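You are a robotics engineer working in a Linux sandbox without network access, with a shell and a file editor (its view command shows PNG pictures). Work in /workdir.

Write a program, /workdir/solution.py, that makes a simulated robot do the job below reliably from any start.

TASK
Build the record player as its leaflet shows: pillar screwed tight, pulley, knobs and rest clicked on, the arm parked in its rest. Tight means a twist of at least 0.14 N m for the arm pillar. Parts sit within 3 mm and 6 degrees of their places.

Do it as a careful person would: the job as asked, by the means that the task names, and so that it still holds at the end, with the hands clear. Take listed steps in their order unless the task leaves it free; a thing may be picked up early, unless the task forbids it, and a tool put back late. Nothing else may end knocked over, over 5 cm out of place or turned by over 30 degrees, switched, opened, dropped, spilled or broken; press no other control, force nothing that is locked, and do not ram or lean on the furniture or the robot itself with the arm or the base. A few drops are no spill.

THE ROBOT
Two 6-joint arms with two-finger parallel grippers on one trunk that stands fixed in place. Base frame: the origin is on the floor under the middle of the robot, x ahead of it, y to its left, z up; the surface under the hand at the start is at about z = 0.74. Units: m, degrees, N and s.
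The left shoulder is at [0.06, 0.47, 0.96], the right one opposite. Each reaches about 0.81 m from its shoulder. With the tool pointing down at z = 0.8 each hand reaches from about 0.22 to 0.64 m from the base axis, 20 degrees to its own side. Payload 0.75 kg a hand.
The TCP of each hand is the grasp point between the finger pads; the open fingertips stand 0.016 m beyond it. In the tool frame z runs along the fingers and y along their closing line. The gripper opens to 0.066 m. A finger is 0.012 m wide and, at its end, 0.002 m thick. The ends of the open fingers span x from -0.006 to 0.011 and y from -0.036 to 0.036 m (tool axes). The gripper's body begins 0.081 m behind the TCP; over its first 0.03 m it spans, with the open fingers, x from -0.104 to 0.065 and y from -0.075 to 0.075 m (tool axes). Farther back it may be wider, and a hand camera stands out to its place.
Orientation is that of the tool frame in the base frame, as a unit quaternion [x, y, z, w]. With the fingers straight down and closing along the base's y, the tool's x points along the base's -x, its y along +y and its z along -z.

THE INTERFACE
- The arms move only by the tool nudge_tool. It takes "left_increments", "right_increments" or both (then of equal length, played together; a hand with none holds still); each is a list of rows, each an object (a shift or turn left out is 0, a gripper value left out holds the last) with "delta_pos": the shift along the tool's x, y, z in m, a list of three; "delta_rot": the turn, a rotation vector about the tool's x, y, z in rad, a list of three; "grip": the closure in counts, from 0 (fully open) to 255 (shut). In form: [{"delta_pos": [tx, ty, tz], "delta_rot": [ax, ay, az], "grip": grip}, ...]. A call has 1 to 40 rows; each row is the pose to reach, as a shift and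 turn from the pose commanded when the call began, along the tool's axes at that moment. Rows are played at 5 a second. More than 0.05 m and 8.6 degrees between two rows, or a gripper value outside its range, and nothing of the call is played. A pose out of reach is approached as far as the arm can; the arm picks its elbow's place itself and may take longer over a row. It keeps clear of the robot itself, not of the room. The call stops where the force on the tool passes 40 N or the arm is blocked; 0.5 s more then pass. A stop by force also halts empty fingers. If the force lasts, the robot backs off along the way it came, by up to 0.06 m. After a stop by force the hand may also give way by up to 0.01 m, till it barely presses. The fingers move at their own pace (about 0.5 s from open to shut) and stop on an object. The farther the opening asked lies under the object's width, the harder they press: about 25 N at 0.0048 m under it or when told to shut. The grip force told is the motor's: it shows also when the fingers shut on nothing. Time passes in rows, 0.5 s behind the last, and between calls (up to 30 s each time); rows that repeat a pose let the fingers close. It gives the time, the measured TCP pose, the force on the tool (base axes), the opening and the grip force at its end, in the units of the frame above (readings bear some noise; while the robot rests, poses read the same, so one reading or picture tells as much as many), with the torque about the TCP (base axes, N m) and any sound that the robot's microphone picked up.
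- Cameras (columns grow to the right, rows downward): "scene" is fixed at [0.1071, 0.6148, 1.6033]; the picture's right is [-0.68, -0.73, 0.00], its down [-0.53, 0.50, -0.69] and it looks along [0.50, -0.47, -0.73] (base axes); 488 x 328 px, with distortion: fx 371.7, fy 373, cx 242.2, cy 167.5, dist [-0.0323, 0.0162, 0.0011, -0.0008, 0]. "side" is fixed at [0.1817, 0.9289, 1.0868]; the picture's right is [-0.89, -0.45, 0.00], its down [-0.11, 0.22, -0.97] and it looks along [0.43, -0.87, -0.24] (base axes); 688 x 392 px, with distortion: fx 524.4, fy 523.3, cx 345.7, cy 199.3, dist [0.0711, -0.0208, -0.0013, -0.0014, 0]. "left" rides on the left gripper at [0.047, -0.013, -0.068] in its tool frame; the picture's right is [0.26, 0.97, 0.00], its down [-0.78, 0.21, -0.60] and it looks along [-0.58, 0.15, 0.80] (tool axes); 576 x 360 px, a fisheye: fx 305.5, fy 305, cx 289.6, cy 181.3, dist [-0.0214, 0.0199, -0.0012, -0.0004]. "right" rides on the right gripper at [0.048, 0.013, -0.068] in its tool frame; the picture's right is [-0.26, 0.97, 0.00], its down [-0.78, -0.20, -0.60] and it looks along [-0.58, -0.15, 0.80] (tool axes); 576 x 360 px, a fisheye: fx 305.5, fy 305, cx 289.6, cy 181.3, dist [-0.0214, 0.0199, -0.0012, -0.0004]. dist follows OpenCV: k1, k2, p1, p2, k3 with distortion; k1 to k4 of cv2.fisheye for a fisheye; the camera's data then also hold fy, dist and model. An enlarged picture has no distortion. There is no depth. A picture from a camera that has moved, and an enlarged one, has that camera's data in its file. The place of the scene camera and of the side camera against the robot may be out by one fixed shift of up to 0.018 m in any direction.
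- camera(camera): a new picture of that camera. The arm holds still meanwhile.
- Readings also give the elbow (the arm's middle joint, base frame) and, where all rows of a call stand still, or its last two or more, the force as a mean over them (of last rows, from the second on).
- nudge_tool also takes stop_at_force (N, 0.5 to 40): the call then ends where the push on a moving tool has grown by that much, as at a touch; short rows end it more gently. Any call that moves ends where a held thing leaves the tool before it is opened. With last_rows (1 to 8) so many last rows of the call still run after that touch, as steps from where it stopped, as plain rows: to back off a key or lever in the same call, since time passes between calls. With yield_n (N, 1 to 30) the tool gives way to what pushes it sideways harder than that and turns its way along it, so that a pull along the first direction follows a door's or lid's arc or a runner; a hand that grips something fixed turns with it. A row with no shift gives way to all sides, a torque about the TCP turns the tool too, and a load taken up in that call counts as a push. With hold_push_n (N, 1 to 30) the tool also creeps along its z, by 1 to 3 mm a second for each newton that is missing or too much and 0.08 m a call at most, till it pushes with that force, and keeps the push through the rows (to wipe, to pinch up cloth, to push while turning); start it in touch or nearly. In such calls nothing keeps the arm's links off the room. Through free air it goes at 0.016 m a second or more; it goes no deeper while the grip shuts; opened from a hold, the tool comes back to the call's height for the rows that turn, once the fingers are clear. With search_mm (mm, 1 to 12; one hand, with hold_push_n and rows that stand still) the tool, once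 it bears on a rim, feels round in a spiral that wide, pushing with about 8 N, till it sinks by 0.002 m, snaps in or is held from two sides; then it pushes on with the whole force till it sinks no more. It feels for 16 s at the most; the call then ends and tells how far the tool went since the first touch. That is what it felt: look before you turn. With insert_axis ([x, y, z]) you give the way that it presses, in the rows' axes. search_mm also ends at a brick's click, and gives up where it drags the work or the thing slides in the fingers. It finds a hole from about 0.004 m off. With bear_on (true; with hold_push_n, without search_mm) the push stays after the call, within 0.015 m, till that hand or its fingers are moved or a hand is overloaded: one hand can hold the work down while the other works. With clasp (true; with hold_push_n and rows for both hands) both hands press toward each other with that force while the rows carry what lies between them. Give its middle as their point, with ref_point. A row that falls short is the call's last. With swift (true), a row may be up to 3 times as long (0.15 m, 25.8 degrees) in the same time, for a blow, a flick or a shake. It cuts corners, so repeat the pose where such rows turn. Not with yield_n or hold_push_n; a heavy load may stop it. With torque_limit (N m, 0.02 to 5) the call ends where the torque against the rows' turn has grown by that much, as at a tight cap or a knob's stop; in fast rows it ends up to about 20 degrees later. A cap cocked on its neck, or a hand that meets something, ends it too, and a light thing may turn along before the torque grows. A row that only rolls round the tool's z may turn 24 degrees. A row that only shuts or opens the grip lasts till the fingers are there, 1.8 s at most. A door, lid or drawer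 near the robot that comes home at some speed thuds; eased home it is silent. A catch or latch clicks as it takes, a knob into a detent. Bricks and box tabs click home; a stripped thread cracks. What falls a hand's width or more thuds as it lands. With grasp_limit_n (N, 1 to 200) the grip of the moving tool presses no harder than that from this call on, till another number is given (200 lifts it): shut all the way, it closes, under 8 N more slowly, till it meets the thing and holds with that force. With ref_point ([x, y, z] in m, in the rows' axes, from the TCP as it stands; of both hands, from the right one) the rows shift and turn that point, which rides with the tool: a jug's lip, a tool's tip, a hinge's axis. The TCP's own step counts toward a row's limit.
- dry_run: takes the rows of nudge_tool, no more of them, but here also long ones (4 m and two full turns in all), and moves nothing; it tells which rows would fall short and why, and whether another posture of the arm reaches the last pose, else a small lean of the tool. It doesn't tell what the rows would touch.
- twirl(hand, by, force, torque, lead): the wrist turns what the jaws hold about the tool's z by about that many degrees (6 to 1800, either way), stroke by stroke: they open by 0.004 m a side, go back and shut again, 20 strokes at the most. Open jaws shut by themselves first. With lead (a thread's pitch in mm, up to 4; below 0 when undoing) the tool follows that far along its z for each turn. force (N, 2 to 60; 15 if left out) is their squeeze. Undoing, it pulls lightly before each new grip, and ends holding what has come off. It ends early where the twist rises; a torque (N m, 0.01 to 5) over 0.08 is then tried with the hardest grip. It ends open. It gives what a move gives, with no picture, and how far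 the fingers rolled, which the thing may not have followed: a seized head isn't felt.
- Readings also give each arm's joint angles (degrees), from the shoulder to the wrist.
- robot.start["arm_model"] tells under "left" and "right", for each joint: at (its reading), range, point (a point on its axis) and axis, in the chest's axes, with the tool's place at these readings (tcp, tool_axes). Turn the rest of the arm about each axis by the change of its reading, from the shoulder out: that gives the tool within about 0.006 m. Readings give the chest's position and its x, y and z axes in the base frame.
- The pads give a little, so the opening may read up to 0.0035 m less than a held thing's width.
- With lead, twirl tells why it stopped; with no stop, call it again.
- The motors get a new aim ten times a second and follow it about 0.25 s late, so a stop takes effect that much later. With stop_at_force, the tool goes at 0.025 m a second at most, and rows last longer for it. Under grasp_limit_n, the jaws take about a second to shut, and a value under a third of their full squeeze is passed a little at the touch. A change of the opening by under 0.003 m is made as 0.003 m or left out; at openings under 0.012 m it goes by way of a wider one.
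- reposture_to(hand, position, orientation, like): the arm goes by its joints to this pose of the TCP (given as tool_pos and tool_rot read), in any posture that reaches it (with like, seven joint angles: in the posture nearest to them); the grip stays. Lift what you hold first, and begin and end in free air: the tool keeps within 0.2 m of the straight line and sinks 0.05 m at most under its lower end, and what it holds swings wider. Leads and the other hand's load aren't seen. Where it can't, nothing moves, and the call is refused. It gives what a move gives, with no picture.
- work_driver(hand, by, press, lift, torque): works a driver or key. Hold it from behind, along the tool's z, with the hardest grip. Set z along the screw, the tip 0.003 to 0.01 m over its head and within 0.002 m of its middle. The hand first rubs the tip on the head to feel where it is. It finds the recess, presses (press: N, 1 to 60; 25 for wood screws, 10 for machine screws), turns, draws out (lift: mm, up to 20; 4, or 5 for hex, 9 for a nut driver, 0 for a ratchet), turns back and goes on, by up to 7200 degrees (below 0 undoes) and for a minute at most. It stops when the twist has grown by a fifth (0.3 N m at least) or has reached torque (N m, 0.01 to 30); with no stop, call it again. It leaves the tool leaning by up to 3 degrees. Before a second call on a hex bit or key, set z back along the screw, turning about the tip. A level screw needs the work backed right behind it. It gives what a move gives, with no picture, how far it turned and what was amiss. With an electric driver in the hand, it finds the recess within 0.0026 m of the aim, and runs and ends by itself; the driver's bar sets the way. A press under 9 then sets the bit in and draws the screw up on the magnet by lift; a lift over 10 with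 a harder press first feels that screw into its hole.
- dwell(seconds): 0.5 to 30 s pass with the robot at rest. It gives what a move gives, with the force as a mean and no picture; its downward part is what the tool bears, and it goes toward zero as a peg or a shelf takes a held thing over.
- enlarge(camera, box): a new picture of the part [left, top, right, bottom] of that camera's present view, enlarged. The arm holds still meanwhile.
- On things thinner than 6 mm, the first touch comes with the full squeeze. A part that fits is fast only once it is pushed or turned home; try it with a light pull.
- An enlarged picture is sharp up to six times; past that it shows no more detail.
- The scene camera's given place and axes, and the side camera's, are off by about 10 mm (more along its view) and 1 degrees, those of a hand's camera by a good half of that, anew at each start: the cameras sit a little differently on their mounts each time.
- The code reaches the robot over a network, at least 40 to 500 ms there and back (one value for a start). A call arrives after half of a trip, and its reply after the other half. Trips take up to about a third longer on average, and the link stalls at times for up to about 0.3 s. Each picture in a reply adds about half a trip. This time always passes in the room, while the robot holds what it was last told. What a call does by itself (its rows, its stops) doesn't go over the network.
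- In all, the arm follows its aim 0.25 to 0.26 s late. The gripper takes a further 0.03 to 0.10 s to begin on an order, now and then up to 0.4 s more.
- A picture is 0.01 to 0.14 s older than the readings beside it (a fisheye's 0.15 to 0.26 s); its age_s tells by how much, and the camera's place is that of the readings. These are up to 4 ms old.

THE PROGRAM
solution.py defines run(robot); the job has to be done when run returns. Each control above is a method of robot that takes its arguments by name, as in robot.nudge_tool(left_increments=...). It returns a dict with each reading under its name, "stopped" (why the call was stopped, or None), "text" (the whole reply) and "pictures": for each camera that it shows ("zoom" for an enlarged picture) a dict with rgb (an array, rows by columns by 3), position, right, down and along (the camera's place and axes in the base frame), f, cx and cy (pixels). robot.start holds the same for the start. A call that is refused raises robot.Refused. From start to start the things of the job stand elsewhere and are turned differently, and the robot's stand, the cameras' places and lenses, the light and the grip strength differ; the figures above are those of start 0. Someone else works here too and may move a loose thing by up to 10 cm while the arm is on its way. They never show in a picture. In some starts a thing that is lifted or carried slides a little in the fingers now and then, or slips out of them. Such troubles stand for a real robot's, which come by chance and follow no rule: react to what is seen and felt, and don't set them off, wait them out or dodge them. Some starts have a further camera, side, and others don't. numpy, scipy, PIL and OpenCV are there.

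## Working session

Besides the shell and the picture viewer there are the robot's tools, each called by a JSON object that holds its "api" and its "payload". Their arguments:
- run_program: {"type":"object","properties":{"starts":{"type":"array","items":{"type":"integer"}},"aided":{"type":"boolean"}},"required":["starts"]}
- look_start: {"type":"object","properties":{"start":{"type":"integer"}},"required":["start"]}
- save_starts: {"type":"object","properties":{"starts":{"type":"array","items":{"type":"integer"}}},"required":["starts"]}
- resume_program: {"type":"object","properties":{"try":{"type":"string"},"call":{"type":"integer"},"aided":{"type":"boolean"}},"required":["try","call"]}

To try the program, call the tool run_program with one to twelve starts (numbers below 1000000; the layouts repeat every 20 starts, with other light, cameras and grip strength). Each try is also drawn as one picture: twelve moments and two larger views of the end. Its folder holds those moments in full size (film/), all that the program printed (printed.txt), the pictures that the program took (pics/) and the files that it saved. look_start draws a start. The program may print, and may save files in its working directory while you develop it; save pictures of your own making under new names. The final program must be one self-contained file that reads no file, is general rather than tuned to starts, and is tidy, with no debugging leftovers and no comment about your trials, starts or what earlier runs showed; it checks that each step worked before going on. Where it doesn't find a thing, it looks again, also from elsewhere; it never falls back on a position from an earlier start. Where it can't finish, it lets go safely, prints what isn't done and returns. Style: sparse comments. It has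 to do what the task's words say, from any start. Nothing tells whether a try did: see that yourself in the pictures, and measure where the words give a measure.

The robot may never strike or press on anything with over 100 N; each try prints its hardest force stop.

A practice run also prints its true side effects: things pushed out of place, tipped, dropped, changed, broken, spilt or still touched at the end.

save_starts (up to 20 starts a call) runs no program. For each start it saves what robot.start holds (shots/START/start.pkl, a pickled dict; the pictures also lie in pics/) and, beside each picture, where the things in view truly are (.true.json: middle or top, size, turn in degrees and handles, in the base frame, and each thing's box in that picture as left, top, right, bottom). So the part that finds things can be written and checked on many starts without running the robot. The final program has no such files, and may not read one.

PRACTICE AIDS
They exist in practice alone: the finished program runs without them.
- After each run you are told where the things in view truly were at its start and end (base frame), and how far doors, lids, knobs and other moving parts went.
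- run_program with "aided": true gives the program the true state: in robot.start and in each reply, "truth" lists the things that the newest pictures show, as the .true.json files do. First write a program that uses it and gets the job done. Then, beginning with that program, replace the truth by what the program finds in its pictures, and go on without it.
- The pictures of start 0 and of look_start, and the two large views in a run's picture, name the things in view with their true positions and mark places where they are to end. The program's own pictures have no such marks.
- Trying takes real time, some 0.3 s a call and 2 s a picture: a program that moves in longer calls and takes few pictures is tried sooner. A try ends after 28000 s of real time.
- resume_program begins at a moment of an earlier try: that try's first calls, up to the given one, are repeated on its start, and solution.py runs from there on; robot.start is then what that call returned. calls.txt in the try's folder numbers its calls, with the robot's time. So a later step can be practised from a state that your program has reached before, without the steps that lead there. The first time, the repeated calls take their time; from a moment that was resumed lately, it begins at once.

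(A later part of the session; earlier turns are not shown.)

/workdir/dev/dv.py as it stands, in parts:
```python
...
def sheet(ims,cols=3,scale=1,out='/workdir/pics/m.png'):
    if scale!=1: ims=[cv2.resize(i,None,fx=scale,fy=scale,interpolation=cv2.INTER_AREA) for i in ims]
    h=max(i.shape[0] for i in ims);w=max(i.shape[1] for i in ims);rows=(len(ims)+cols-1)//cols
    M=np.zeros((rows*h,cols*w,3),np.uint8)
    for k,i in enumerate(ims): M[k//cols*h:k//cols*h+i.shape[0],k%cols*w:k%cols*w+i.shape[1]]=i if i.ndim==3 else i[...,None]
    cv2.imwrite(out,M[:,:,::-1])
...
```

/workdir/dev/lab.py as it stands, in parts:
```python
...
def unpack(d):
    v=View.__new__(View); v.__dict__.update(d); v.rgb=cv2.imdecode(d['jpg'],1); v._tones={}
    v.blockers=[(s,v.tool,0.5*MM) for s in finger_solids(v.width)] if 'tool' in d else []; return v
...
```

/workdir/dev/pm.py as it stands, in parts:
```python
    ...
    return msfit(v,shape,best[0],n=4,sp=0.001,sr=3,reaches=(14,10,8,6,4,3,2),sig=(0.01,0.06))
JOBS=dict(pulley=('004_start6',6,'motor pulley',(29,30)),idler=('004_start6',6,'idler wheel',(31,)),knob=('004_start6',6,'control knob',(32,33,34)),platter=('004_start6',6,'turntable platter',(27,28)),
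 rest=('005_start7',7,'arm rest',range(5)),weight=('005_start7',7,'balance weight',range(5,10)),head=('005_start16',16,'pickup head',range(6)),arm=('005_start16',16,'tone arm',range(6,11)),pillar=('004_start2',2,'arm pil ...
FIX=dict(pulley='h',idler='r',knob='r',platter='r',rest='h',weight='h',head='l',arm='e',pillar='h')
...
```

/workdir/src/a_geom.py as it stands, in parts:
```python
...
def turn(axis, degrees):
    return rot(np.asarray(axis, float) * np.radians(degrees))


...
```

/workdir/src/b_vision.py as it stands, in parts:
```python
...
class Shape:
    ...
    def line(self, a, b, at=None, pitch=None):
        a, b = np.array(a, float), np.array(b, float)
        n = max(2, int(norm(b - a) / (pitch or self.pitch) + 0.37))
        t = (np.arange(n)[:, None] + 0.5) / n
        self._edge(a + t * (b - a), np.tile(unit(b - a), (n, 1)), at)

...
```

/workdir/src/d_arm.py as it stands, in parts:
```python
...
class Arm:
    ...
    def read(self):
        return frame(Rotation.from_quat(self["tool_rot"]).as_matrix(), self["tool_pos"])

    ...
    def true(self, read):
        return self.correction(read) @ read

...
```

```bash
cd /workdir; cat src/e_room.py src/f_calib.py; cat dev/lab.py dev/dv.py; cat solution.py
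```

```text
TABLE, BOARD, PLATE = 0.74, 0.75, 0.792
CRUISE = 0.875
WIDE = (118, 0, 458, 310)


class Relief:
    """The height of everything on the table, as a map."""
    CELL, LOW, SIZE = 1.0 * MM, np.array([0.05, -0.8]), (950, 1600)

    def __init__(self, placed):
        self.height = np.full(self.SIZE, TABLE, np.float32)
        for shape, pose in placed:
            for solid in shape.solids:
                self.lay(solid, pose)
        self._grown = {}

    def lay(self, solid, pose):
        corners = (apply(pose, solid.corners)[:, :2] - self.LOW) / self.CELL
        low, high = (np.clip(c, 0, self.SIZE).astype(int) for c in (corners.min(0), corners.max(0) + 2))
        x, y = (self.LOW[k] + np.arange(low[k], high[k]) * self.CELL for k in (0, 1))
        top, bottom = np.full((len(x), len(y)), 9.0), np.zeros((len(x), len(y)))
        for plane in solid.planes @ inv(pose):
            z = -(plane[0] * x[:, None] + plane[1] * y + plane[3]) / (plane[2] if abs(plane[2]) > 1e-6 else 1e-6)
            if plane[2] > -1e-6:
                top = np.minimum(top, z)
            else:
                bottom = np.maximum(bottom, z)
        patch = self.height[low[0]:high[0], low[1]:high[1]]
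        patch[:] = np.maximum(patch, np.where(top >= bottom, top, 0))

    def under(self, points, radius=0.0):
        """The greatest height within a radius of each point."""
        k = 2 * round(radius / self.CELL) + 1
        if k not in self._grown:
            self._grown[k] = cv2.dilate(self.height, cv2.getStructuringElement(cv2.MORPH_ELLIPSE if k < 12 else cv2.MORPH_RECT, (k, k)))
        cells = np.clip(np.round((np.asarray(points)[..., :2] - self.LOW) / self.CELL).astype(int), 0, np.array(self.SIZE) - 1)
        return self._grown[k][cells[..., 0], cells[..., 1]]

    def clearance(self, poses, cloud, radius):
        points = cloud @ np.swapaxes(poses[..., :3, :3], -1, -2) + poses[..., None, :3, 3]
        return (points[..., 2] - self.under(points, radius)).min(-1)


def lowest(poses, cloud):
    return (poses[..., 2, :3] @ cloud.T).min(-1) + poses[..., 2, 3]


def raised(arm, pose, cloud, level):
    """The pose lifted until the cloud is above a level, and drawn in as far as the arm's reach asks."""
    pose = shifted(pose, EZ * max(0, level - lowest(pose, cloud)))
    wrist = pose[:3, 3] - HAND * pose[:3, 2] - arm.shoulder
    out = norm(wrist[:2]) - np.sqrt(0.597 ** 2 - wrist[2] ** 2)
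    return shifted(pose, -max(0, out) * unit(wrist * (1, 1, 0)))


def travel(arm, goal, load=None, level=CRUISE, **options):
    """Go up, across and down to a pose; load is a cloud of held points in the tool's frame."""
    cloud = np.vstack([finger_cloud(FULL_OPENING), body_cloud(FULL_OPENING)] + ([] if load is None else [load]))
    start = arm.aim
    top, above = (arm.as_read(raised(arm, pose, cloud, level)) for pose in (start, goal))
    across = [raised(arm, M, cloud, level - 0.015) for M in arm.sweep(top, above)]
    commands = [arm.command]
    for command in [top] + across + [arm.as_read(goal)]:
        if max(np.divide(apart(commands[-1], command), (0.5 * MM, 0.2))) > 1:
            commands += straight(commands[-1], command, 0.035, 8)
    return arm.play(commands[1:] + commands[-1:] * 2, **options)


def viewpoints(arm, point, distance, tilts=range(-10, 50, 10), yaws=range(-135, 136, 15)):
    """Tool poses that show a point above the fingertips, with the tilt and yaw of each."""
    tilt, yaw = np.array(list(itertools.product(tilts, yaws)), float).T
    mount = arm.mount
    ray = mount[:3, :3] @ unit((0, -0.27, 1))
    poses = np.tile(np.eye(4), (len(tilt), 1, 1))
    poses[:, :3, :3] = spin(2, heading(point - arm.shoulder)) @ spin(1, -tilt) @ spin(2, yaw) @ DOWN
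    poses[:, :3, 3] = point - poses[:, :3, :3] @ (mount[:3, 3] + distance * ray)
    return poses, tilt, yaw
PLINTH = plinth_shape()
PLATE_RIM = Shape(8)
PLATE_RIM.outline([(-122, -92, 0), (122, -92, 0), (122, 92, 0), (-122, 92, 0)])


def offset(A, B):
    """Pose B as a shift and turn from pose A, along A's axes."""
    D = inv(A) @ B
    return np.r_[D[:3, 3], rotvec(D[:3, :3])]


def spot_plinth(view):
    """Rough plinth poses in a picture of the whole table, the likeliest first."""
    shifts, found = grid(0.28, 0.008), []
    for yaw in range(0, 180, 5):
        pose = frame(turn(EZ, yaw), (0.52, 0, PLATE))
        score = scan(view, PLATE_RIM, pose, shifts, 2)
        found.append((score.max(), shifted(pose, shifts[score.argmax()])))
    return max(found, key=lambda f: f[0])[1]


def fit_plinth(view, guess, doubt, either_way=False):
    """The plinth's pose in one picture of a hand, from a guess that may be off by some distance."""
    ray, tries = guess[:3, 3] - view.pose[:3, 3], []
    shifts = grid(doubt, 0.004)
    for yaw, farther in itertools.product((-5, 0, 5) if doubt > 0.02 else (0,), (-0.06, 0, 0.06) if doubt > 0.02 else (0,)):
        pose = shifted(guess @ frame(turn(EZ, yaw)), farther * ray)
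        score = scan(view, PLATE_RIM, pose, shifts, 5)
        tries.append((score.max(), shifted(pose, shifts[score.argmax()])))
    pose = refine([view], PLATE_RIM, max(tries, key=lambda t: t[0])[1], (24, 18, 12, 8, 5))[0]
    ways = [pose, pose @ frame(turn(EZ, 180))] if either_way else [pose]
    fits = [refine([view], PLINTH, shifted(way, EZ * lift), (4, 3, 3, 2, 2, 1.5)) for way in ways for lift in (0, 2 * MM)]
    return max(fits, key=lambda f: f[1])[:2]


def fit_fingers(arm, views):
    """The camera's seat on the hand, from where the open fingers show."""
    shape, own = finger_edges(FULL_OPENING), [copy.copy(view) for view in views]
    for view in own:
        view.pose, view.blockers = arm.mount, []
    shifts = grid(0.018, 0.0012, (EX, EY, EZ))
    pose = frame(None, shifts[sum(scan(view, shape, np.eye(4), shifts, 3) for view in own[:3]).argmax()])
    pose, met, _ = refine(own, shape, pose, (6, 4, 3, 2, 2, 1.5), (0.005, 0.5))
    return offset(step(arm.mount, -arm.seat_error), inv(pose) @ arm.mount), met


def solve_offsets(sightings, plinths, seats):
    """Adjust the arms' joint offsets and camera seats, and the plinth's poses, until all sightings of it agree."""
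    arms = list(seats)

    def misfit(x):
        own = {arm: x[12 * i:12 * i + 12] for i, arm in enumerate(arms)}
        poses = [step(pose, dx) for pose, dx in zip(plinths, x[12 * len(arms):].reshape(-1, 6))]
        errors = [np.r_[poses[0][2, 3] - PLATE, poses[0][:2, 2]] / (0.002, 0.015, 0.015)]
        for arm, y in own.items():
            errors += [y[:6] / (0.5, 0.5, 0.5, 2.5, 2.5, 2.5), (y[6:] - seats[arm]) / np.repeat((0.5 * MM, 0.004), 3)]
        for arm, view, seen, k in sightings:
            camera = step(arm.correction(view.read, own[arm][:6]) @ view.told, own[arm][6:])
            e = offset(camera @ seen, poses[k]) / np.repeat((0.3 * MM, 0.002), 3)
            errors.append(e / (1 + (e / 3) ** 2) ** 0.25)
        return np.concatenate(errors)

    start = np.concatenate([np.r_[arm.offsets, arm.seat_error] for arm in arms] + [np.zeros(6 * len(plinths))])
    x = least_squares(misfit, start, x_scale="jac", max_nfev=25).x
    for i, arm in enumerate(arms):
        arm.offsets, arm.seat_error = x[12 * i:12 * i + 6], x[12 * i + 6:12 * i + 12]
    return [step(pose, dx) for pose, dx in zip(plinths, x[12 * len(arms):].reshape(-1, 6))]
exec(open('/workdir/dev/dv.py').read())
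def truth(robot,r=None):
    o={}
    for t in (r or robot.start)['truth']: o.setdefault(t['name'],[]).append(t)
    return o
def park_pose(arm): return frame(turn(EZ,-20*arm.sign)@DOWN,(0.33,0.42*arm.sign,1.0))
def pack(v):
    d={k:x for k,x in v.__dict__.items() if k not in('_tones','blockers','rgb')}; d['jpg']=cv2.imencode('.png',v.rgb)[1]; return d
def unpack(d):
    v=View.__new__(View); v.__dict__.update(d); v.rgb=cv2.imdecode(d['jpg'],1); v._tones={}
    v.blockers=[(s,v.tool,0.5*MM) for s in finger_solids(v.width)] if 'tool' in d else []; return v
def calibrate(robot,A,log=None):
    for a in A.values(): travel(a,park_pose(a),grip=FULL_OPENING)
    plinths=[spot_plinth(View(robot.camera(camera='scene')['pictures']['scene']))]; S=[]; seats={}
    for a in A.values():
        V=[]
        for k,(wy,wt,d) in enumerate([(0,20,0.33),(-60,30,0.27),(60,30,0.27),(120,10,0.3),(-120,10,0.3),(0,0,0.26)]):
            P,tilt,yaw=viewpoints(a,plinths[0][:3,3],d)
            cost=a.strain(P)*3+((yaw-wy)/30)**2+((tilt-wt)/20)**2+np.where(lowest(P,np.vstack([finger_cloud(0.066),body_cloud(0.066)]))>0.85,0,np.inf)
            if not np.isfinite(cost.min()): print('no view'); continue
            travel(a,P[cost.argmin()]); v=a.view(WIDE); V.append(v); t0=time.process_time()
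            if k==0:
                a.seat_error,met=fit_fingers(a,V); seats[a]=a.seat_error; a.place(v); print('fingers',a.seat_error*1000,met)
            M,met=fit_plinth(v,plinths[0],0.06 if k<2 else 0.03,not S)
            print(a.side,k,tilt[cost.argmin()],yaw[cost.argmin()],'met %.2f'%met,offset(plinths[0],M)*1000)
            if met>0.3:
                if not S: plinths=[M]
                S.append((a,v,inv(v.pose)@M,0)); plinths=solve_offsets(S,plinths,seats)
            if log is not None: log.append(('cal',a.side,v))
        seats[a],met=fit_fingers(a,V); print('fingers',seats[a]*1000,met)
        plinths=solve_offsets(S,plinths,seats); travel(a,park_pose(a))
    for a,v,seen,k in S: a.place(v); print(a.side,offset(plinths[0],v.pose@seen)*1000)
    for a in A.values(): print(a.side,a.offsets,a.seat_error*1000,(a.seat_error-seats[a])*1000)
    print('plinth',plinths[0][:3,3],np.degrees(rotvec(plinths[0][:3,:3])))
    return plinths[0]
import glob,pickle,json,time,sys,os
for f in sorted(glob.glob('/workdir/src/[a-y]_*.py')): exec(compile(open(f).read(),f,'exec'))
np.set_printoptions(precision=3,suppress=True,linewidth=170)
def shots(run):
    S=pickle.load(open(f'/workdir/runs/{run}/shots.pkl','rb'))
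    for s in S:
        s['v']=View(s['p']); h=s['h']; r=s['r']
        if h in('left','right'): s['tool']=frame(Rotation.from_quat(r[h+'_tool_rot']).as_matrix(),r[h+'_tool_pos'])
    return S
def loadview(png):
    p=json.load(open(png[:-4]+'.json')); p['rgb']=cv2.imread(png)[:,:,::-1].copy(); return View(p)
def draw(view,items,scale=1,text=None):
    im=cv2.resize(view.rgb,None,fx=scale,fy=scale,interpolation=cv2.INTER_CUBIC) if scale!=1 else view.rgb.copy()
    im=np.ascontiguousarray(im)
    for (shape,pose),col in zip(items,[(255,0,255),(0,255,255),(255,255,0),(0,0,255)]*9):
        k,P,uv,n=visible_edges(view,shape,pose)
        for u in (uv+0.5)*scale-0.5: cv2.circle(im,tuple(int(x) for x in np.round(u*8)),8,col,-1,cv2.LINE_AA,3)
    if text: cv2.putText(im,text,(4,16),0,0.5,(255,255,0),1,cv2.LINE_AA)
    return im
def sheet(ims,cols=3,scale=1,out='/workdir/pics/m.png'):
    if scale!=1: ims=[cv2.resize(i,None,fx=scale,fy=scale,interpolation=cv2.INTER_AREA) for i in ims]
    h=max(i.shape[0] for i in ims);w=max(i.shape[1] for i in ims);rows=(len(ims)+cols-1)//cols
    M=np.zeros((rows*h,cols*w,3),np.uint8)
    for k,i in enumerate(ims): M[k//cols*h:k//cols*h+i.shape[0],k%cols*w:k%cols*w+i.shape[1]]=i if i.ndim==3 else i[...,None]
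    cv2.imwrite(out,M[:,:,::-1])
def sfit(view,shape,pose,reaches=(40,28,20,14,9,6,4,3,2,2),sig=(0.02,0.1)):
    lam=np.diag([1/sig[0]**2]*3+[1/sig[1]**2]*3)
    for reach in reaches:
        part=[]
        for v in group(view):
            k,P,uv,n=visible_edges(v,shape,pose)
            if len(k): part.append((*find_edges(v,uv,n,reach),edge_jacobian(v,pose,P,uv,n)))
        if not part: return pose,0
        d,w,J=[np.concatenate(x) for x in zip(*part)]; x=np.zeros(6)
        for _ in range(5):
            r=d-J@x; W=w/(1+(r/(reach*0.35))**2)**2/(reach*0.35)**2
            x=np.linalg.solve(J.T@(J*W[:,None])+lam,J.T@(W*d))
        pose=step(pose,x)
    return pose,float(np.mean(w*np.exp(-(d-J@x)**2/2)))
def group(v): return v if isinstance(v,(list,tuple)) else [v]
def bundle(build,par,free,views,poses,reaches=(6,4,3,3,2,2,2),sig=0.7):
    """joint fit of shape parameters and one pose for each view"""
    par=dict(par); poses=list(poses)
    for reach in reaches:
        shape=build(par); alt=[build({**par,k:par[k]+1e-3}) for k in free]; rows=[]
        for g,M in zip(views,poses):
            part=[]
            for v in group(g):
                k,P,uv,n=visible_edges(v,shape,M)
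                if not len(k): continue
                d,w=find_edges(v,uv,n,reach); J=edge_jacobian(v,M,P,uv,n)
                eye=apply(inv(M),v.pose[:3,3])
                Js=np.stack([(J[:,:3]*(a.edges(eye)[0][k]-P)).sum(1)/1e-3 for a in alt],1)
                part.append((J,Js,d,w))
            rows.append([np.concatenate(x) for x in zip(*part)])
        xs=[np.zeros(6) for _ in views]; y=np.zeros(len(free))
        for _ in range(4):
            H=np.eye(len(free))/sig**2; g=np.zeros(len(free)); keep=[]
            for (J,Js,d,w),x in zip(rows,xs):
                r=d-J@x-Js@y; W=w/(1+(r/(reach*0.4))**2)**2/(reach*0.4)**2
                A=inv(J.T@(J*W[:,None])+np.diag([1/0.01**2]*3+[1/0.05**2]*3)); B=J.T@(Js*W[:,None]); a=J.T@(W*d)
                H+=Js.T@(Js*W[:,None])-B.T@A@B; g+=Js.T@(W*d)-B.T@A@a; keep.append((A,B,a))
            y=np.linalg.solve(H,g); xs=[A@(a-B@y) for A,B,a in keep]
        for k,dy in zip(free,y): par[k]+=dy
        poses=[step(M,x) for M,x in zip(poses,xs)]
    sd=np.sqrt(np.diag(inv(H)))
    print(' '.join(f'{k}={par[k]:.2f}({s:.2f})' for k,s in zip(free,sd)))
    return par,poses

def msfit(view,shape,M0,n=12,sp=0.006,sr=2,seed=0,**kw):
    rng=np.random.default_rng(seed); best=(M0,-1)
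    for i in range(n):
        M=M0 if i==0 else step(M0,np.r_[rng.normal(size=3)*sp,np.radians(rng.normal(size=3)*sr)])
        r=sfit(view,shape,M,**kw)
        if r[1]>best[1]: best=r
    return best
exec(open('/workdir/dev/lab.py').read())
def run(robot):
    R=dict(robot.start); A={s:Arm(robot,s,R) for s in('left','right')}; tr=truth(robot); log=[]
    P=calibrate(robot,A,log); print(tr['player plinth'],R['t'],time.process_time())
    cloud=np.vstack([finger_cloud(0.066),body_cloud(0.066)])
    things=[t for n,l in tr.items() for t in l if n not in('player plinth','green work board','record player kit leaflet')]
    done=set()
    for a in A.values():
        for x,y in [(0.42,0.5),(0.63,0.5),(0.63,0.28),(0.42,0.28),(0.42,0.06),(0.63,0.06)]:
            p=np.array([x,y*a.sign,0.75]); Ps,tilt,yaw=viewpoints(a,p,0.32,yaws=(0,)); 
            ray=unit(p-(Ps@a.mount)[:,:3,3]); cost=a.strain(Ps)+(1-np.abs(ray[:,2]))*8
            travel(a,Ps[cost.argmin()]); v=a.view(WIDE); log.append(('survey',a.side,v))
            for i,t in enumerate(things):
                c=np.array(t['centre'])
                if abs(c[0]-x)<0.115 and abs(c[1]-p[1])<0.12 and 'platter' not in t['name']: log.append(('spot%d'%i,a.side,a.zoom(c,0.1 if t['name']=='tone arm' else 0.04)))
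        for i,t in enumerate(things):
            c=np.array(t['centre'])
            if c[1]*a.sign<=0: continue
            big=t['name'] in('tone arm','turntable platter')
            for wy in(-50,50):
                Ps,tilt,yaw=viewpoints(a,c,0.22 if big else 0.18); ray=unit(c-(Ps@a.mount)[:,:3,3])
                cost=a.strain(Ps)+((yaw-wy)/30)**2+(ray[:,2]+0.85)**2*30+np.where(lowest(Ps,cloud)>0.82,0,np.inf)
                if np.isfinite(cost.min()): travel(a,Ps[cost.argmin()]); log.append(('near%d'%i,a.side,a.zoom(c,0.11 if big else 0.04)))
        travel(a,park_pose(a))
    for tag,s,v in log: A[s].place(v)
    pickle.dump(dict(log=[(t,s,pack(v)) for t,s,v in log],things=things,truth=tr,plinth=P,cal={s:(a.offsets,a.seat_error,a.mount) for s,a in A.items()}),open('data.pkl','wb'))
    print(R['t'],time.process_time())
```

```bash
cd /workdir; ls pics; python3 tab.py | head -60; cat tab.py mont.py
```

```text
leaf_m.png
m.png
m1.png
pillar.png
rest.png
scenes.png
player plinth
   0 [0.576, 0.053, 0.779] [0.25, 0.19, 0.059] -174.0 0 [0.75, 0.809] 
   1 [0.499, -0.08, 0.779]  177.0 0 [0.75, 0.809] 
   2 [0.571, -0.079, 0.779]  -178.0 0 [0.75, 0.809] 
   3 [0.538, -0.033, 0.779]  -91.0 0 [0.75, 0.809] 
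   4 [0.567, -0.065, 0.779]  -144.0 0 [0.75, 0.809] 
   5 [0.542, 0.032, 0.779]  20.0 0 [0.75, 0.809] 
   6 [0.411, 0.149, 0.777]  -4.0 1 [0.745, 0.81] 
   7 [0.544, -0.012, 0.779]  -164.0 0 [0.75, 0.809] 
   8 [0.449, -0.05, 0.777]  -2.0 1 [0.745, 0.81] 
   9 [0.433, 0.063, 0.778]  -4.0 1 [0.745, 0.81] 
   10 [0.483, 0.015, 0.779]  -91.0 0 [0.75, 0.809] 
   11 [0.5, 0.09, 0.779]  -90.0 0 [0.75, 0.809] 
   12 [0.672, -0.128, 0.777]  -5.0 1 [0.745, 0.81] 
   13 [0.566, -0.003, 0.779]  175.0 0 [0.75, 0.809] 
   14 [0.535, -0.057, 0.779]  -3.0 0 [0.75, 0.809] 
   15 [0.621, 0.075, 0.779]  -92.0 0 [0.75, 0.809] 
   16 [0.489, 0.072, 0.779]  -91.0 0 [0.75, 0.809] 
   17 [0.672, -0.141, 0.777]  1.0 1 [0.745, 0.81] 
   18 [0.505, -0.055, 0.779]  -91.0 0 [0.75, 0.809] 
   19 [0.454, -0.078, 0.778]  -177.0 1 [0.746, 0.81] 
idler wheel
   0 [0.507, 0.289, 0.755] [0.036, 0.035, 0.011] 61.0 0 [0.75, 0.761] 
   1 [0.42, 0.317, 0.755]  38.0 0 [0.75, 0.761] 
   2 [0.544, 0.146, 0.755]  113.0 0 [0.75, 0.761] 
   3 [0.475, 0.151, 0.755]  -97.0 0 [0.75, 0.761] 
   4 [0.619, 0.359, 0.755]  7.0 0 [0.75, 0.761] 
   5 [0.469, 0.223, 0.755]  -169.0 0 [0.75, 0.761] 
   6 [0.43, 0.543, 0.755]  -5.0 0 [0.75, 0.761] 
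   7 [0.394, 0.395, 0.755]  -154.0 0 [0.75, 0.761] 
   8 [0.42, 0.198, 0.755]  -72.0 0 [0.75, 0.761] 
   9 [0.562, 0.489, 0.755]  79.0 0 [0.75, 0.761] 
   10 [0.445, 0.408, 0.755]  88.0 0 [0.75, 0.761] 
   11 [0.364, 0.178, 0.753]  74.0 28 [0.738, 0.768] 
   12 [0.415, 0.375, 0.753]  46.0 28 [0.737, 0.77] 
   13 [0.46, 0.317, 0.755]  37.0 0 [0.75, 0.761] 
   14 [0.421, 0.153, 0.755]  122.0 0 [0.75, 0.761] 
   15 [0.423, 0.23, 0.755]  54.0 0 [0.75, 0.761] 
   16 [0.43, 0.446, 0.755]  119.0 0 [0.75, 0.761] 
   17 [0.422, 0.239, 0.755]  -137.0 0 [0.75, 0.761] 
   18 [0.389, 0.418, 0.755]  -159.0 0 [0.75, 0.761] 
   19 [0.585, 0.381, 0.755]  -152.0 0 [0.75, 0.761] 
turntable platter
   0 [0.64, 0.3, 0.77] [0.151, 0.151, 0.04] -90.0 0 [0.75, 0.79] 
   1 [0.588, 0.239, 0.77]  1.0 0 [0.75, 0.79] 
   2 [0.631, 0.294, 0.77]  -59.0 0 [0.75, 0.79] 
   3 [0.632, 0.225, 0.77]  -91.0 0 [0.75, 0.79] 
   4 [0.64, 0.2, 0.77]  -90.0 0 [0.75, 0.79] 
   5 [0.671, 0.278, 0.77]  -90.0 0 [0.75, 0.79] 
   6 [0.59, 0.4, 0.77]  -90.0 0 [0.75, 0.79] 
   7 [0.572, 0.234, 0.77]  -73.0 0 [0.75, 0.79] 
   8 [0.616, 0.251, 0.77]  -37.0 0 [0.75, 0.79] 
   9 [0.605, 0.329, 0.77]  -89.0 0 [0.75, 0.79] 
   10 [0.576, 0.322, 0.77]  21.0 0 [0.75, 0.79] 
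   11 [0.577, 0.392, 0.77]  -40.0 0 [0.75, 0.79] 
   12 [0.623, 0.193, 0.77]  -96.0 0 [0.75, 0.79] 
   13 [0.64, 0.25, 0.77]  -90.0 0 [0.75, 0.79] 
   14 [0.602, 0.268, 0.77]  -2.0 0 [0.75, 0.79] 
   15 [0.614, 0.32, 0.77]  -89.0 0 [0.75, 0.79] 
   16 [0.579, 0.391, 0.77]  144.0 0 [0.75, 0.79] 
import json,glob,pickle
from collections import defaultdict
D=defaultdict(list)
for i in range(20):
    seen={}
    for f in glob.glob(f'shots/{i}/pics/*.true.json'):
        for t in json.load(open(f))['things']:
            seen[(t['name'],tuple(t['centre']))]=t
    for k,t in seen.items(): D[k[0]].append((i,t))
for n,l in D.items():
    print(n)
    for i,t in l: print('  ',i,t['centre'],t['size'] if i==0 else '',t['yaw'],t['tilt'],t['foot_top_z'],{k:v for k,v in t.items() if k not in('name','centre','size','yaw','tilt','foot_top_z','box')} or '')
import sys
from PIL import Image, ImageDraw
def mont(files,out,cols=3,scale=1.0):
    ims=[Image.open(f).convert('RGB') for f in files]
    w=int(max(i.size[0] for i in ims)*scale);h=int(max(i.size[1] for i in ims)*scale)
    rows=(len(ims)+cols-1)//cols
    M=Image.new('RGB',(cols*w,rows*h))
    for i,(im,f) in enumerate(zip(ims,files)):
        if scale!=1: im=im.resize((int(im.size[0]*scale),int(im.size[1]*scale)),Image.LANCZOS)
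        ImageDraw.Draw(im).text((2,2),f.split('/')[-1][:-4],fill=(255,255,0))
        M.paste(im,((i%cols)*w,(i//cols)*h))
    M.save(out)
if __name__=='__main__':
    mont(sys.argv[3:],'/workdir/pics/m.png',int(sys.argv[1]),float(sys.argv[2]))
```

View /workdir/start0/pics/000_scene.png

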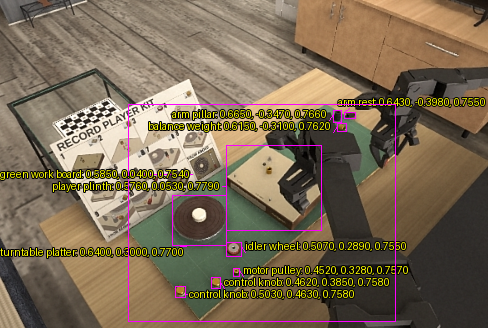

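View /workdir/pics/leaf_m.png

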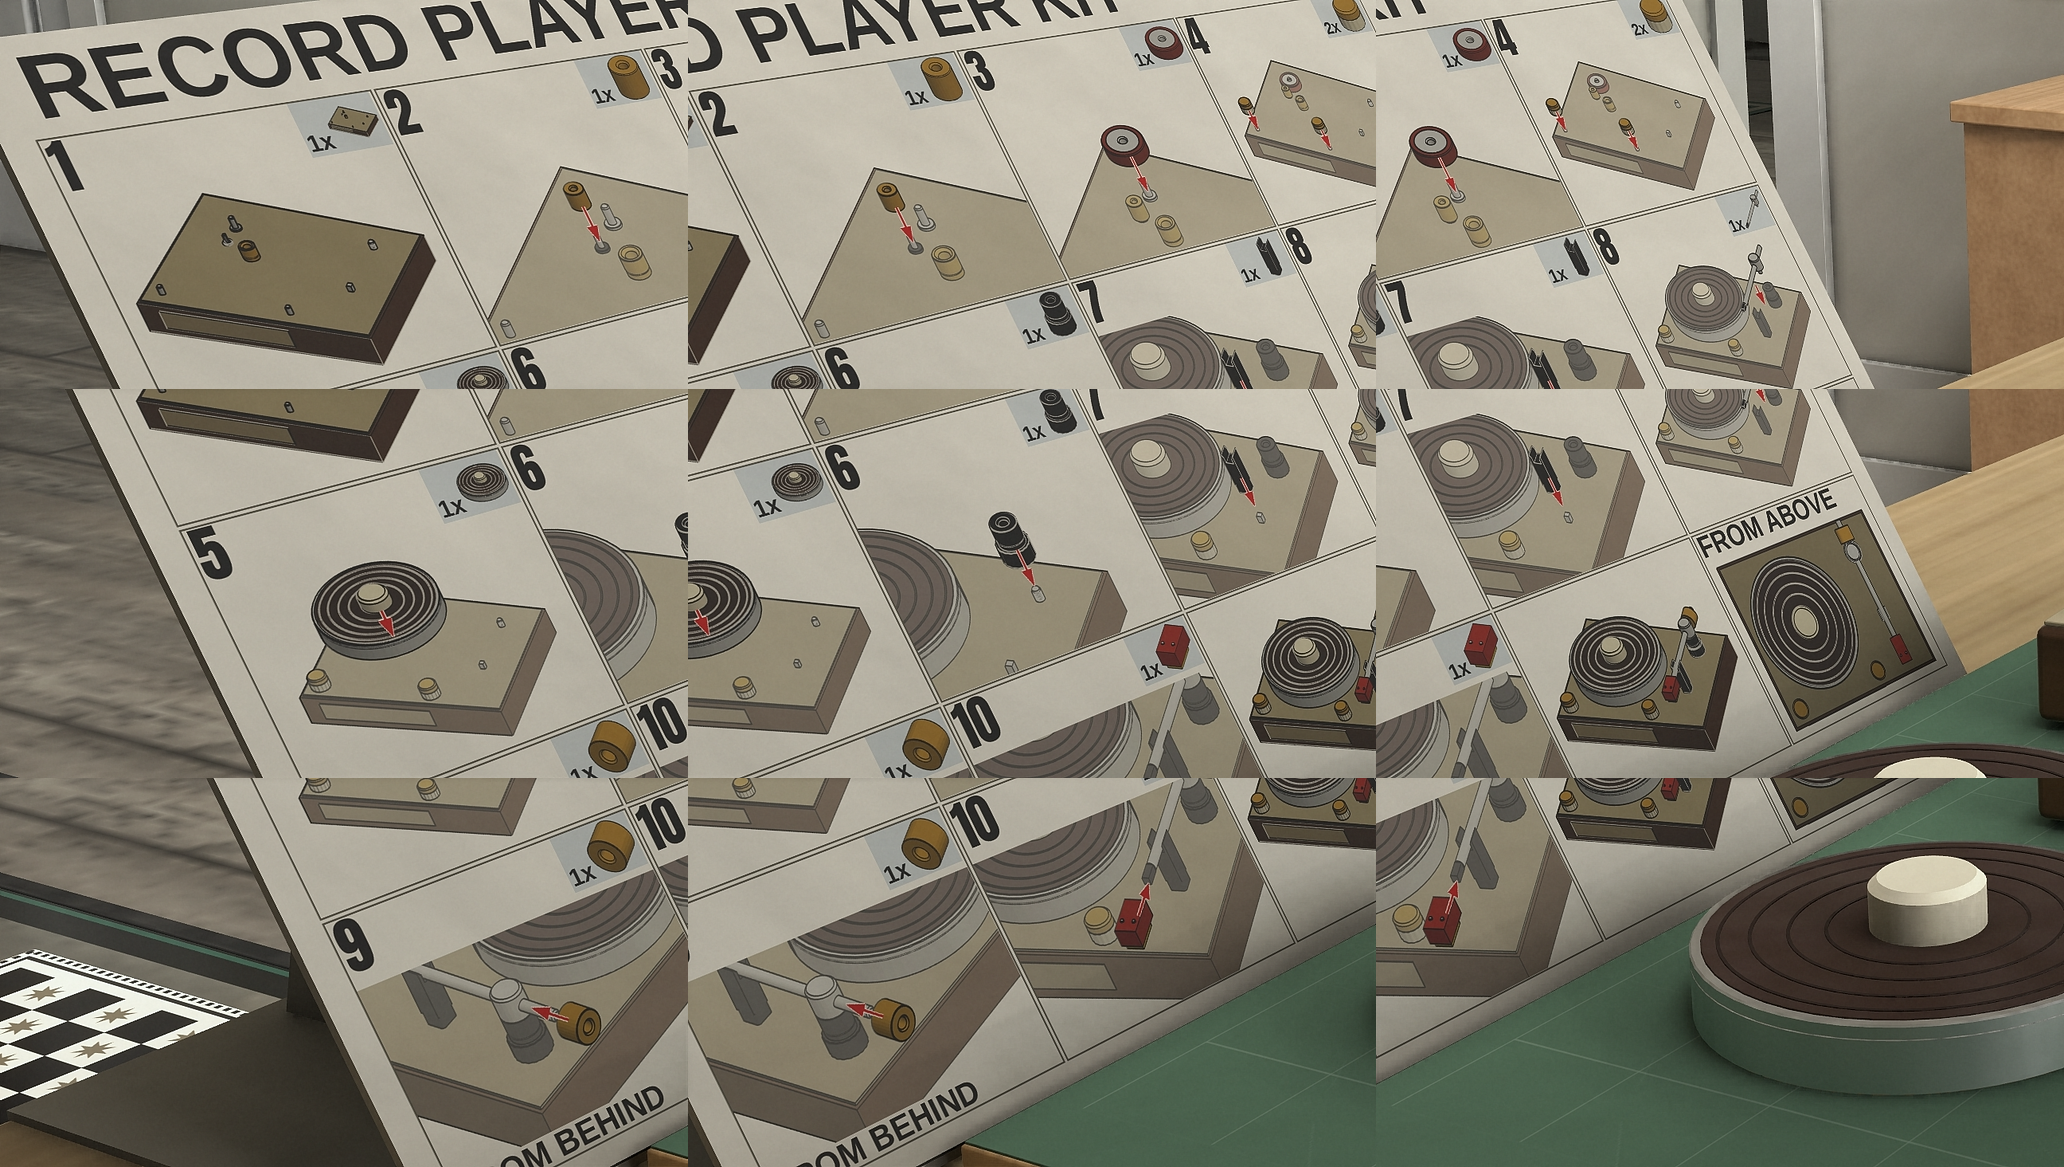

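```bash
cd /workdir; cat > dev/top.py <<'EOF'
exec(open('/workdir/dev/dv.py').read())
from collections import defaultdict
def layout(i):
    seen={}
    for f in glob.glob(f'/workdir/shots/{i}/pics/*.true.json'):
        for t in json.load(open(f))['things']: seen[(t['name'],tuple(t['centre']))]=t
    return list(seen.values())
if __name__=='__main__':
    ims=[]
    for i in range(20):
        im=np.full((250,520,3),255,np.uint8)
        px=lambda p:(int(260-p[1]*400),int(250-(p[0]-0.22)*400))
        for t in sorted(layout(i),key=lambda t:-t['size'][0]*t['size'][1]):
            c=np.array(t['centre']); n=t['name']; R=turn(EZ,t['yaw'])[:2,:2]; s=np.array(t['size'][:2])/2
            col={'green work board':(150,220,150),'player plinth':(200,170,120),'turntable platter':(120,120,120),'idler wheel':(255,0,0),'control knob':(220,180,0),'motor pulley':(255,120,0),'arm pillar':(0,0,0),'arm rest':(0,0,200),'tone arm':(0,170,200),'balance weight':(160,0,160),'pickup head':(255,0,120)}.get(n,(200,200,255))
            if n in('turntable platter','idler wheel','control knob','motor pulley','arm pillar'): cv2.circle(im,px(c),int(s.max()*400),col,-1)
            else:
                cv2.fillPoly(im,[np.array([px(c[:2]+R@(s*k)) for k in((1,1),(1,-1),(-1,-1),(-1,1))])],col)
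                if n=='player plinth':
                    cv2.line(im,px(c[:2]+R@(s*(1,-1))),px(c[:2]+R@(s*(-1,-1))),(0,0,0),2); cv2.circle(im,px(c[:2]+R@(0.0803,0.055)),3,(0,0,0),-1)
        cv2.putText(im,str(i),(3,18),0,0.6,(0,0,0),2); ims.append(im)
    sheet(ims,3)
EOF
python3 dev/top.py; python3 - <<'EOF'
import json,glob
for f in glob.glob('/workdir/start0/pics/*.json'): print(f)
print(open(glob.glob('/workdir/shots/3/pics/*scene*.true.json')[0]).read()[:3000])
EOF
```

```text
/workdir/start0/pics/000_left.json
/workdir/start0/pics/000_scene.json
/workdir/start0/pics/000_side.json
/workdir/start0/pics/000_right.json
{"time_s": 0.0, "things": [{"name": "player plinth", "centre": [0.538, -0.033, 0.779], "size": [0.25, 0.19, 0.059], "yaw": -91.0, "tilt": 0, "foot_top_z": [0.75, 0.809], "box": [215, 150, 303, 235]}, {"name": "idler wheel", "centre": [0.475, 0.151, 0.755], "size": [0.036, 0.035, 0.011], "yaw": -97.0, "tilt": 0, "foot_top_z": [0.75, 0.761], "box": [211, 156, 221, 165]}, {"name": "turntable platter", "centre": [0.632, 0.225, 0.77], "size": [0.151, 0.151, 0.04], "yaw": -91.0, "tilt": 0, "foot_top_z": [0.75, 0.79], "box": [226, 114, 268, 147]}, {"name": "tone arm", "centre": [0.461, -0.357, 0.76], "size": [0.022, 0.159, 0.031], "yaw": 89.0, "tilt": 9, "foot_top_z": [0.732, 0.787], "box": [263, 277, 314, 301]}, {"name": "balance weight", "centre": [0.597, -0.384, 0.762], "size": [0.023, 0.023, 0.018], "yaw": -91.0, "tilt": 90, "foot_top_z": [0.75, 0.773], "box": [330, 271, 341, 282]}, {"name": "pickup head", "centre": [0.697, -0.147, 0.759], "size": [0.018, 0.032, 0.019], "yaw": 151.0, "tilt": 0, "foot_top_z": [0.75, 0.769], "box": [316, 193, 322, 204]}, {"name": "motor pulley", "centre": [0.62, 0.345, 0.757], "size": [0.014, 0.014, 0.014], "yaw": -109.0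, "tilt": 0, "foot_top_z": [0.75, 0.764]}, {"name": "arm pillar", "centre": [0.622, -0.278, 0.766], "size": [0.027, 0.027, 0.032], "yaw": 129.0, "tilt": 0, "foot_top_z": [0.75, 0.782], "box": [316, 235, 326, 248]}, {"name": "arm rest", "centre": [0.582, -0.246, 0.757], "size": [0.014, 0.014, 0.046], "yaw": -21.0, "tilt": 90, "foot_top_z": [0.75, 0.764], "box": [296, 235, 313, 244]}, {"name": "control knob", "centre": [0.415, 0.064, 0.758], "size": [0.022, 0.022, 0.017], "yaw": -51.0, "tilt": 0, "foot_top_z": [0.75, 0.767], "box": [207, 180, 214, 188]}, {"name": "control knob", "centre": [0.435, 0.369, 0.758], "size": [0.022, 0.022, 0.017], "yaw": -17.0, "tilt": 0, "foot_top_z": [0.75, 0.767], "box": [180, 120, 185, 127]}]}
```

View /workdir/pics/m.png

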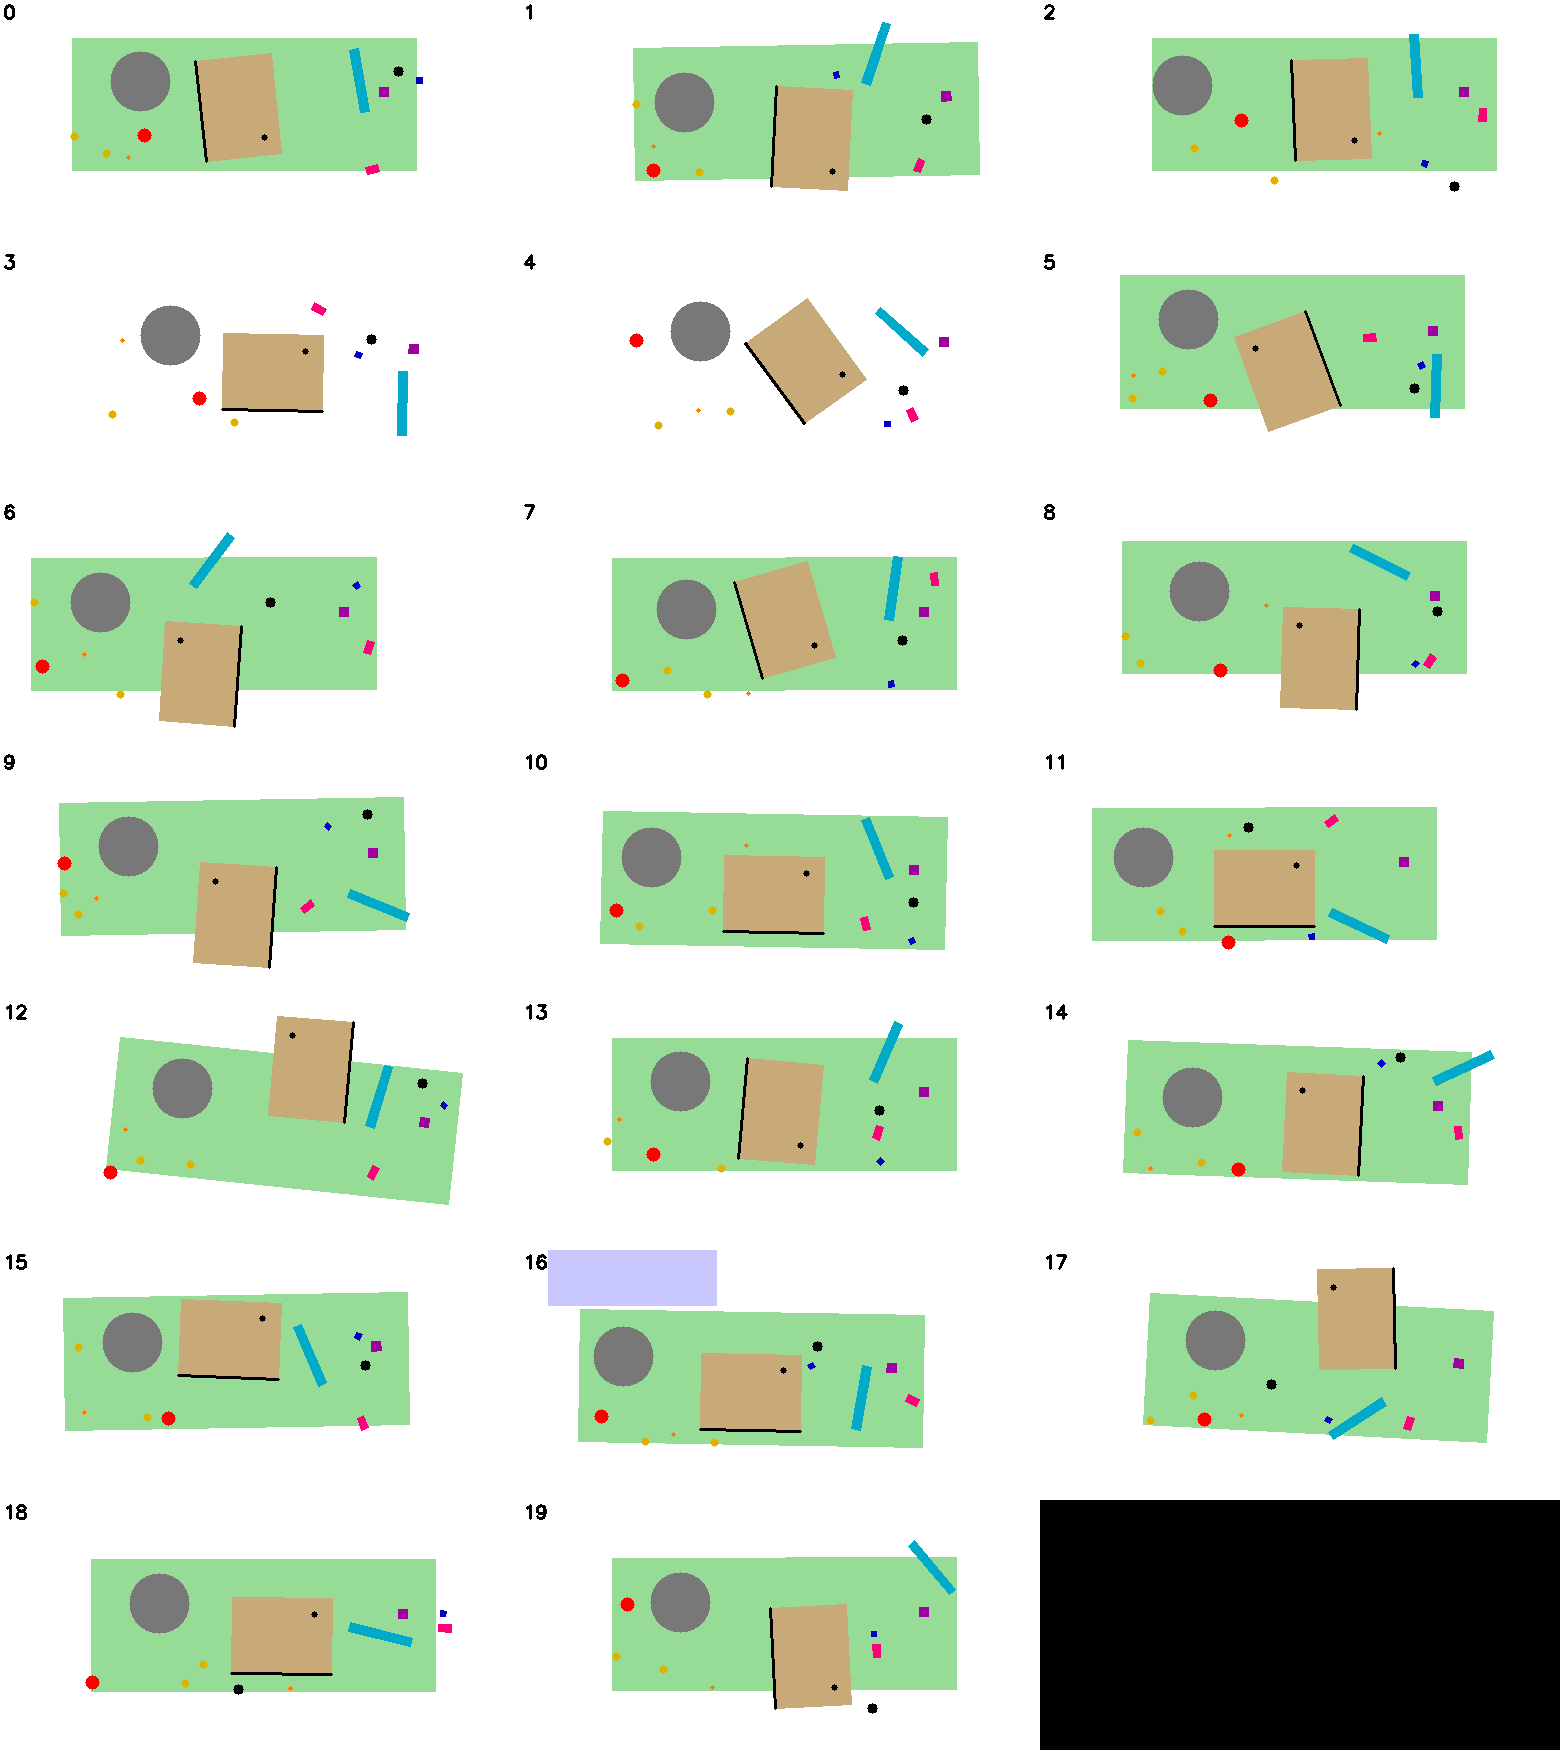

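```bash
cd /workdir; cat > dev/s1.py <<'EOF'
exec(open('/workdir/dev/lab.py').read())
ims=[]
for st in range(20,29):
    D=pickle.load(open(f'runs/007_start{st}/data.pkl','rb'))
    S=[unpack(v) for t,s,v in D['log'] if t=='survey']
    ims+=[S[k].rgb for k in ((1,7) if st%2 else (3,10))]
sheet(ims,6,0.55)
EOF
python3 dev/s1.py
```

```text
(no output)
```

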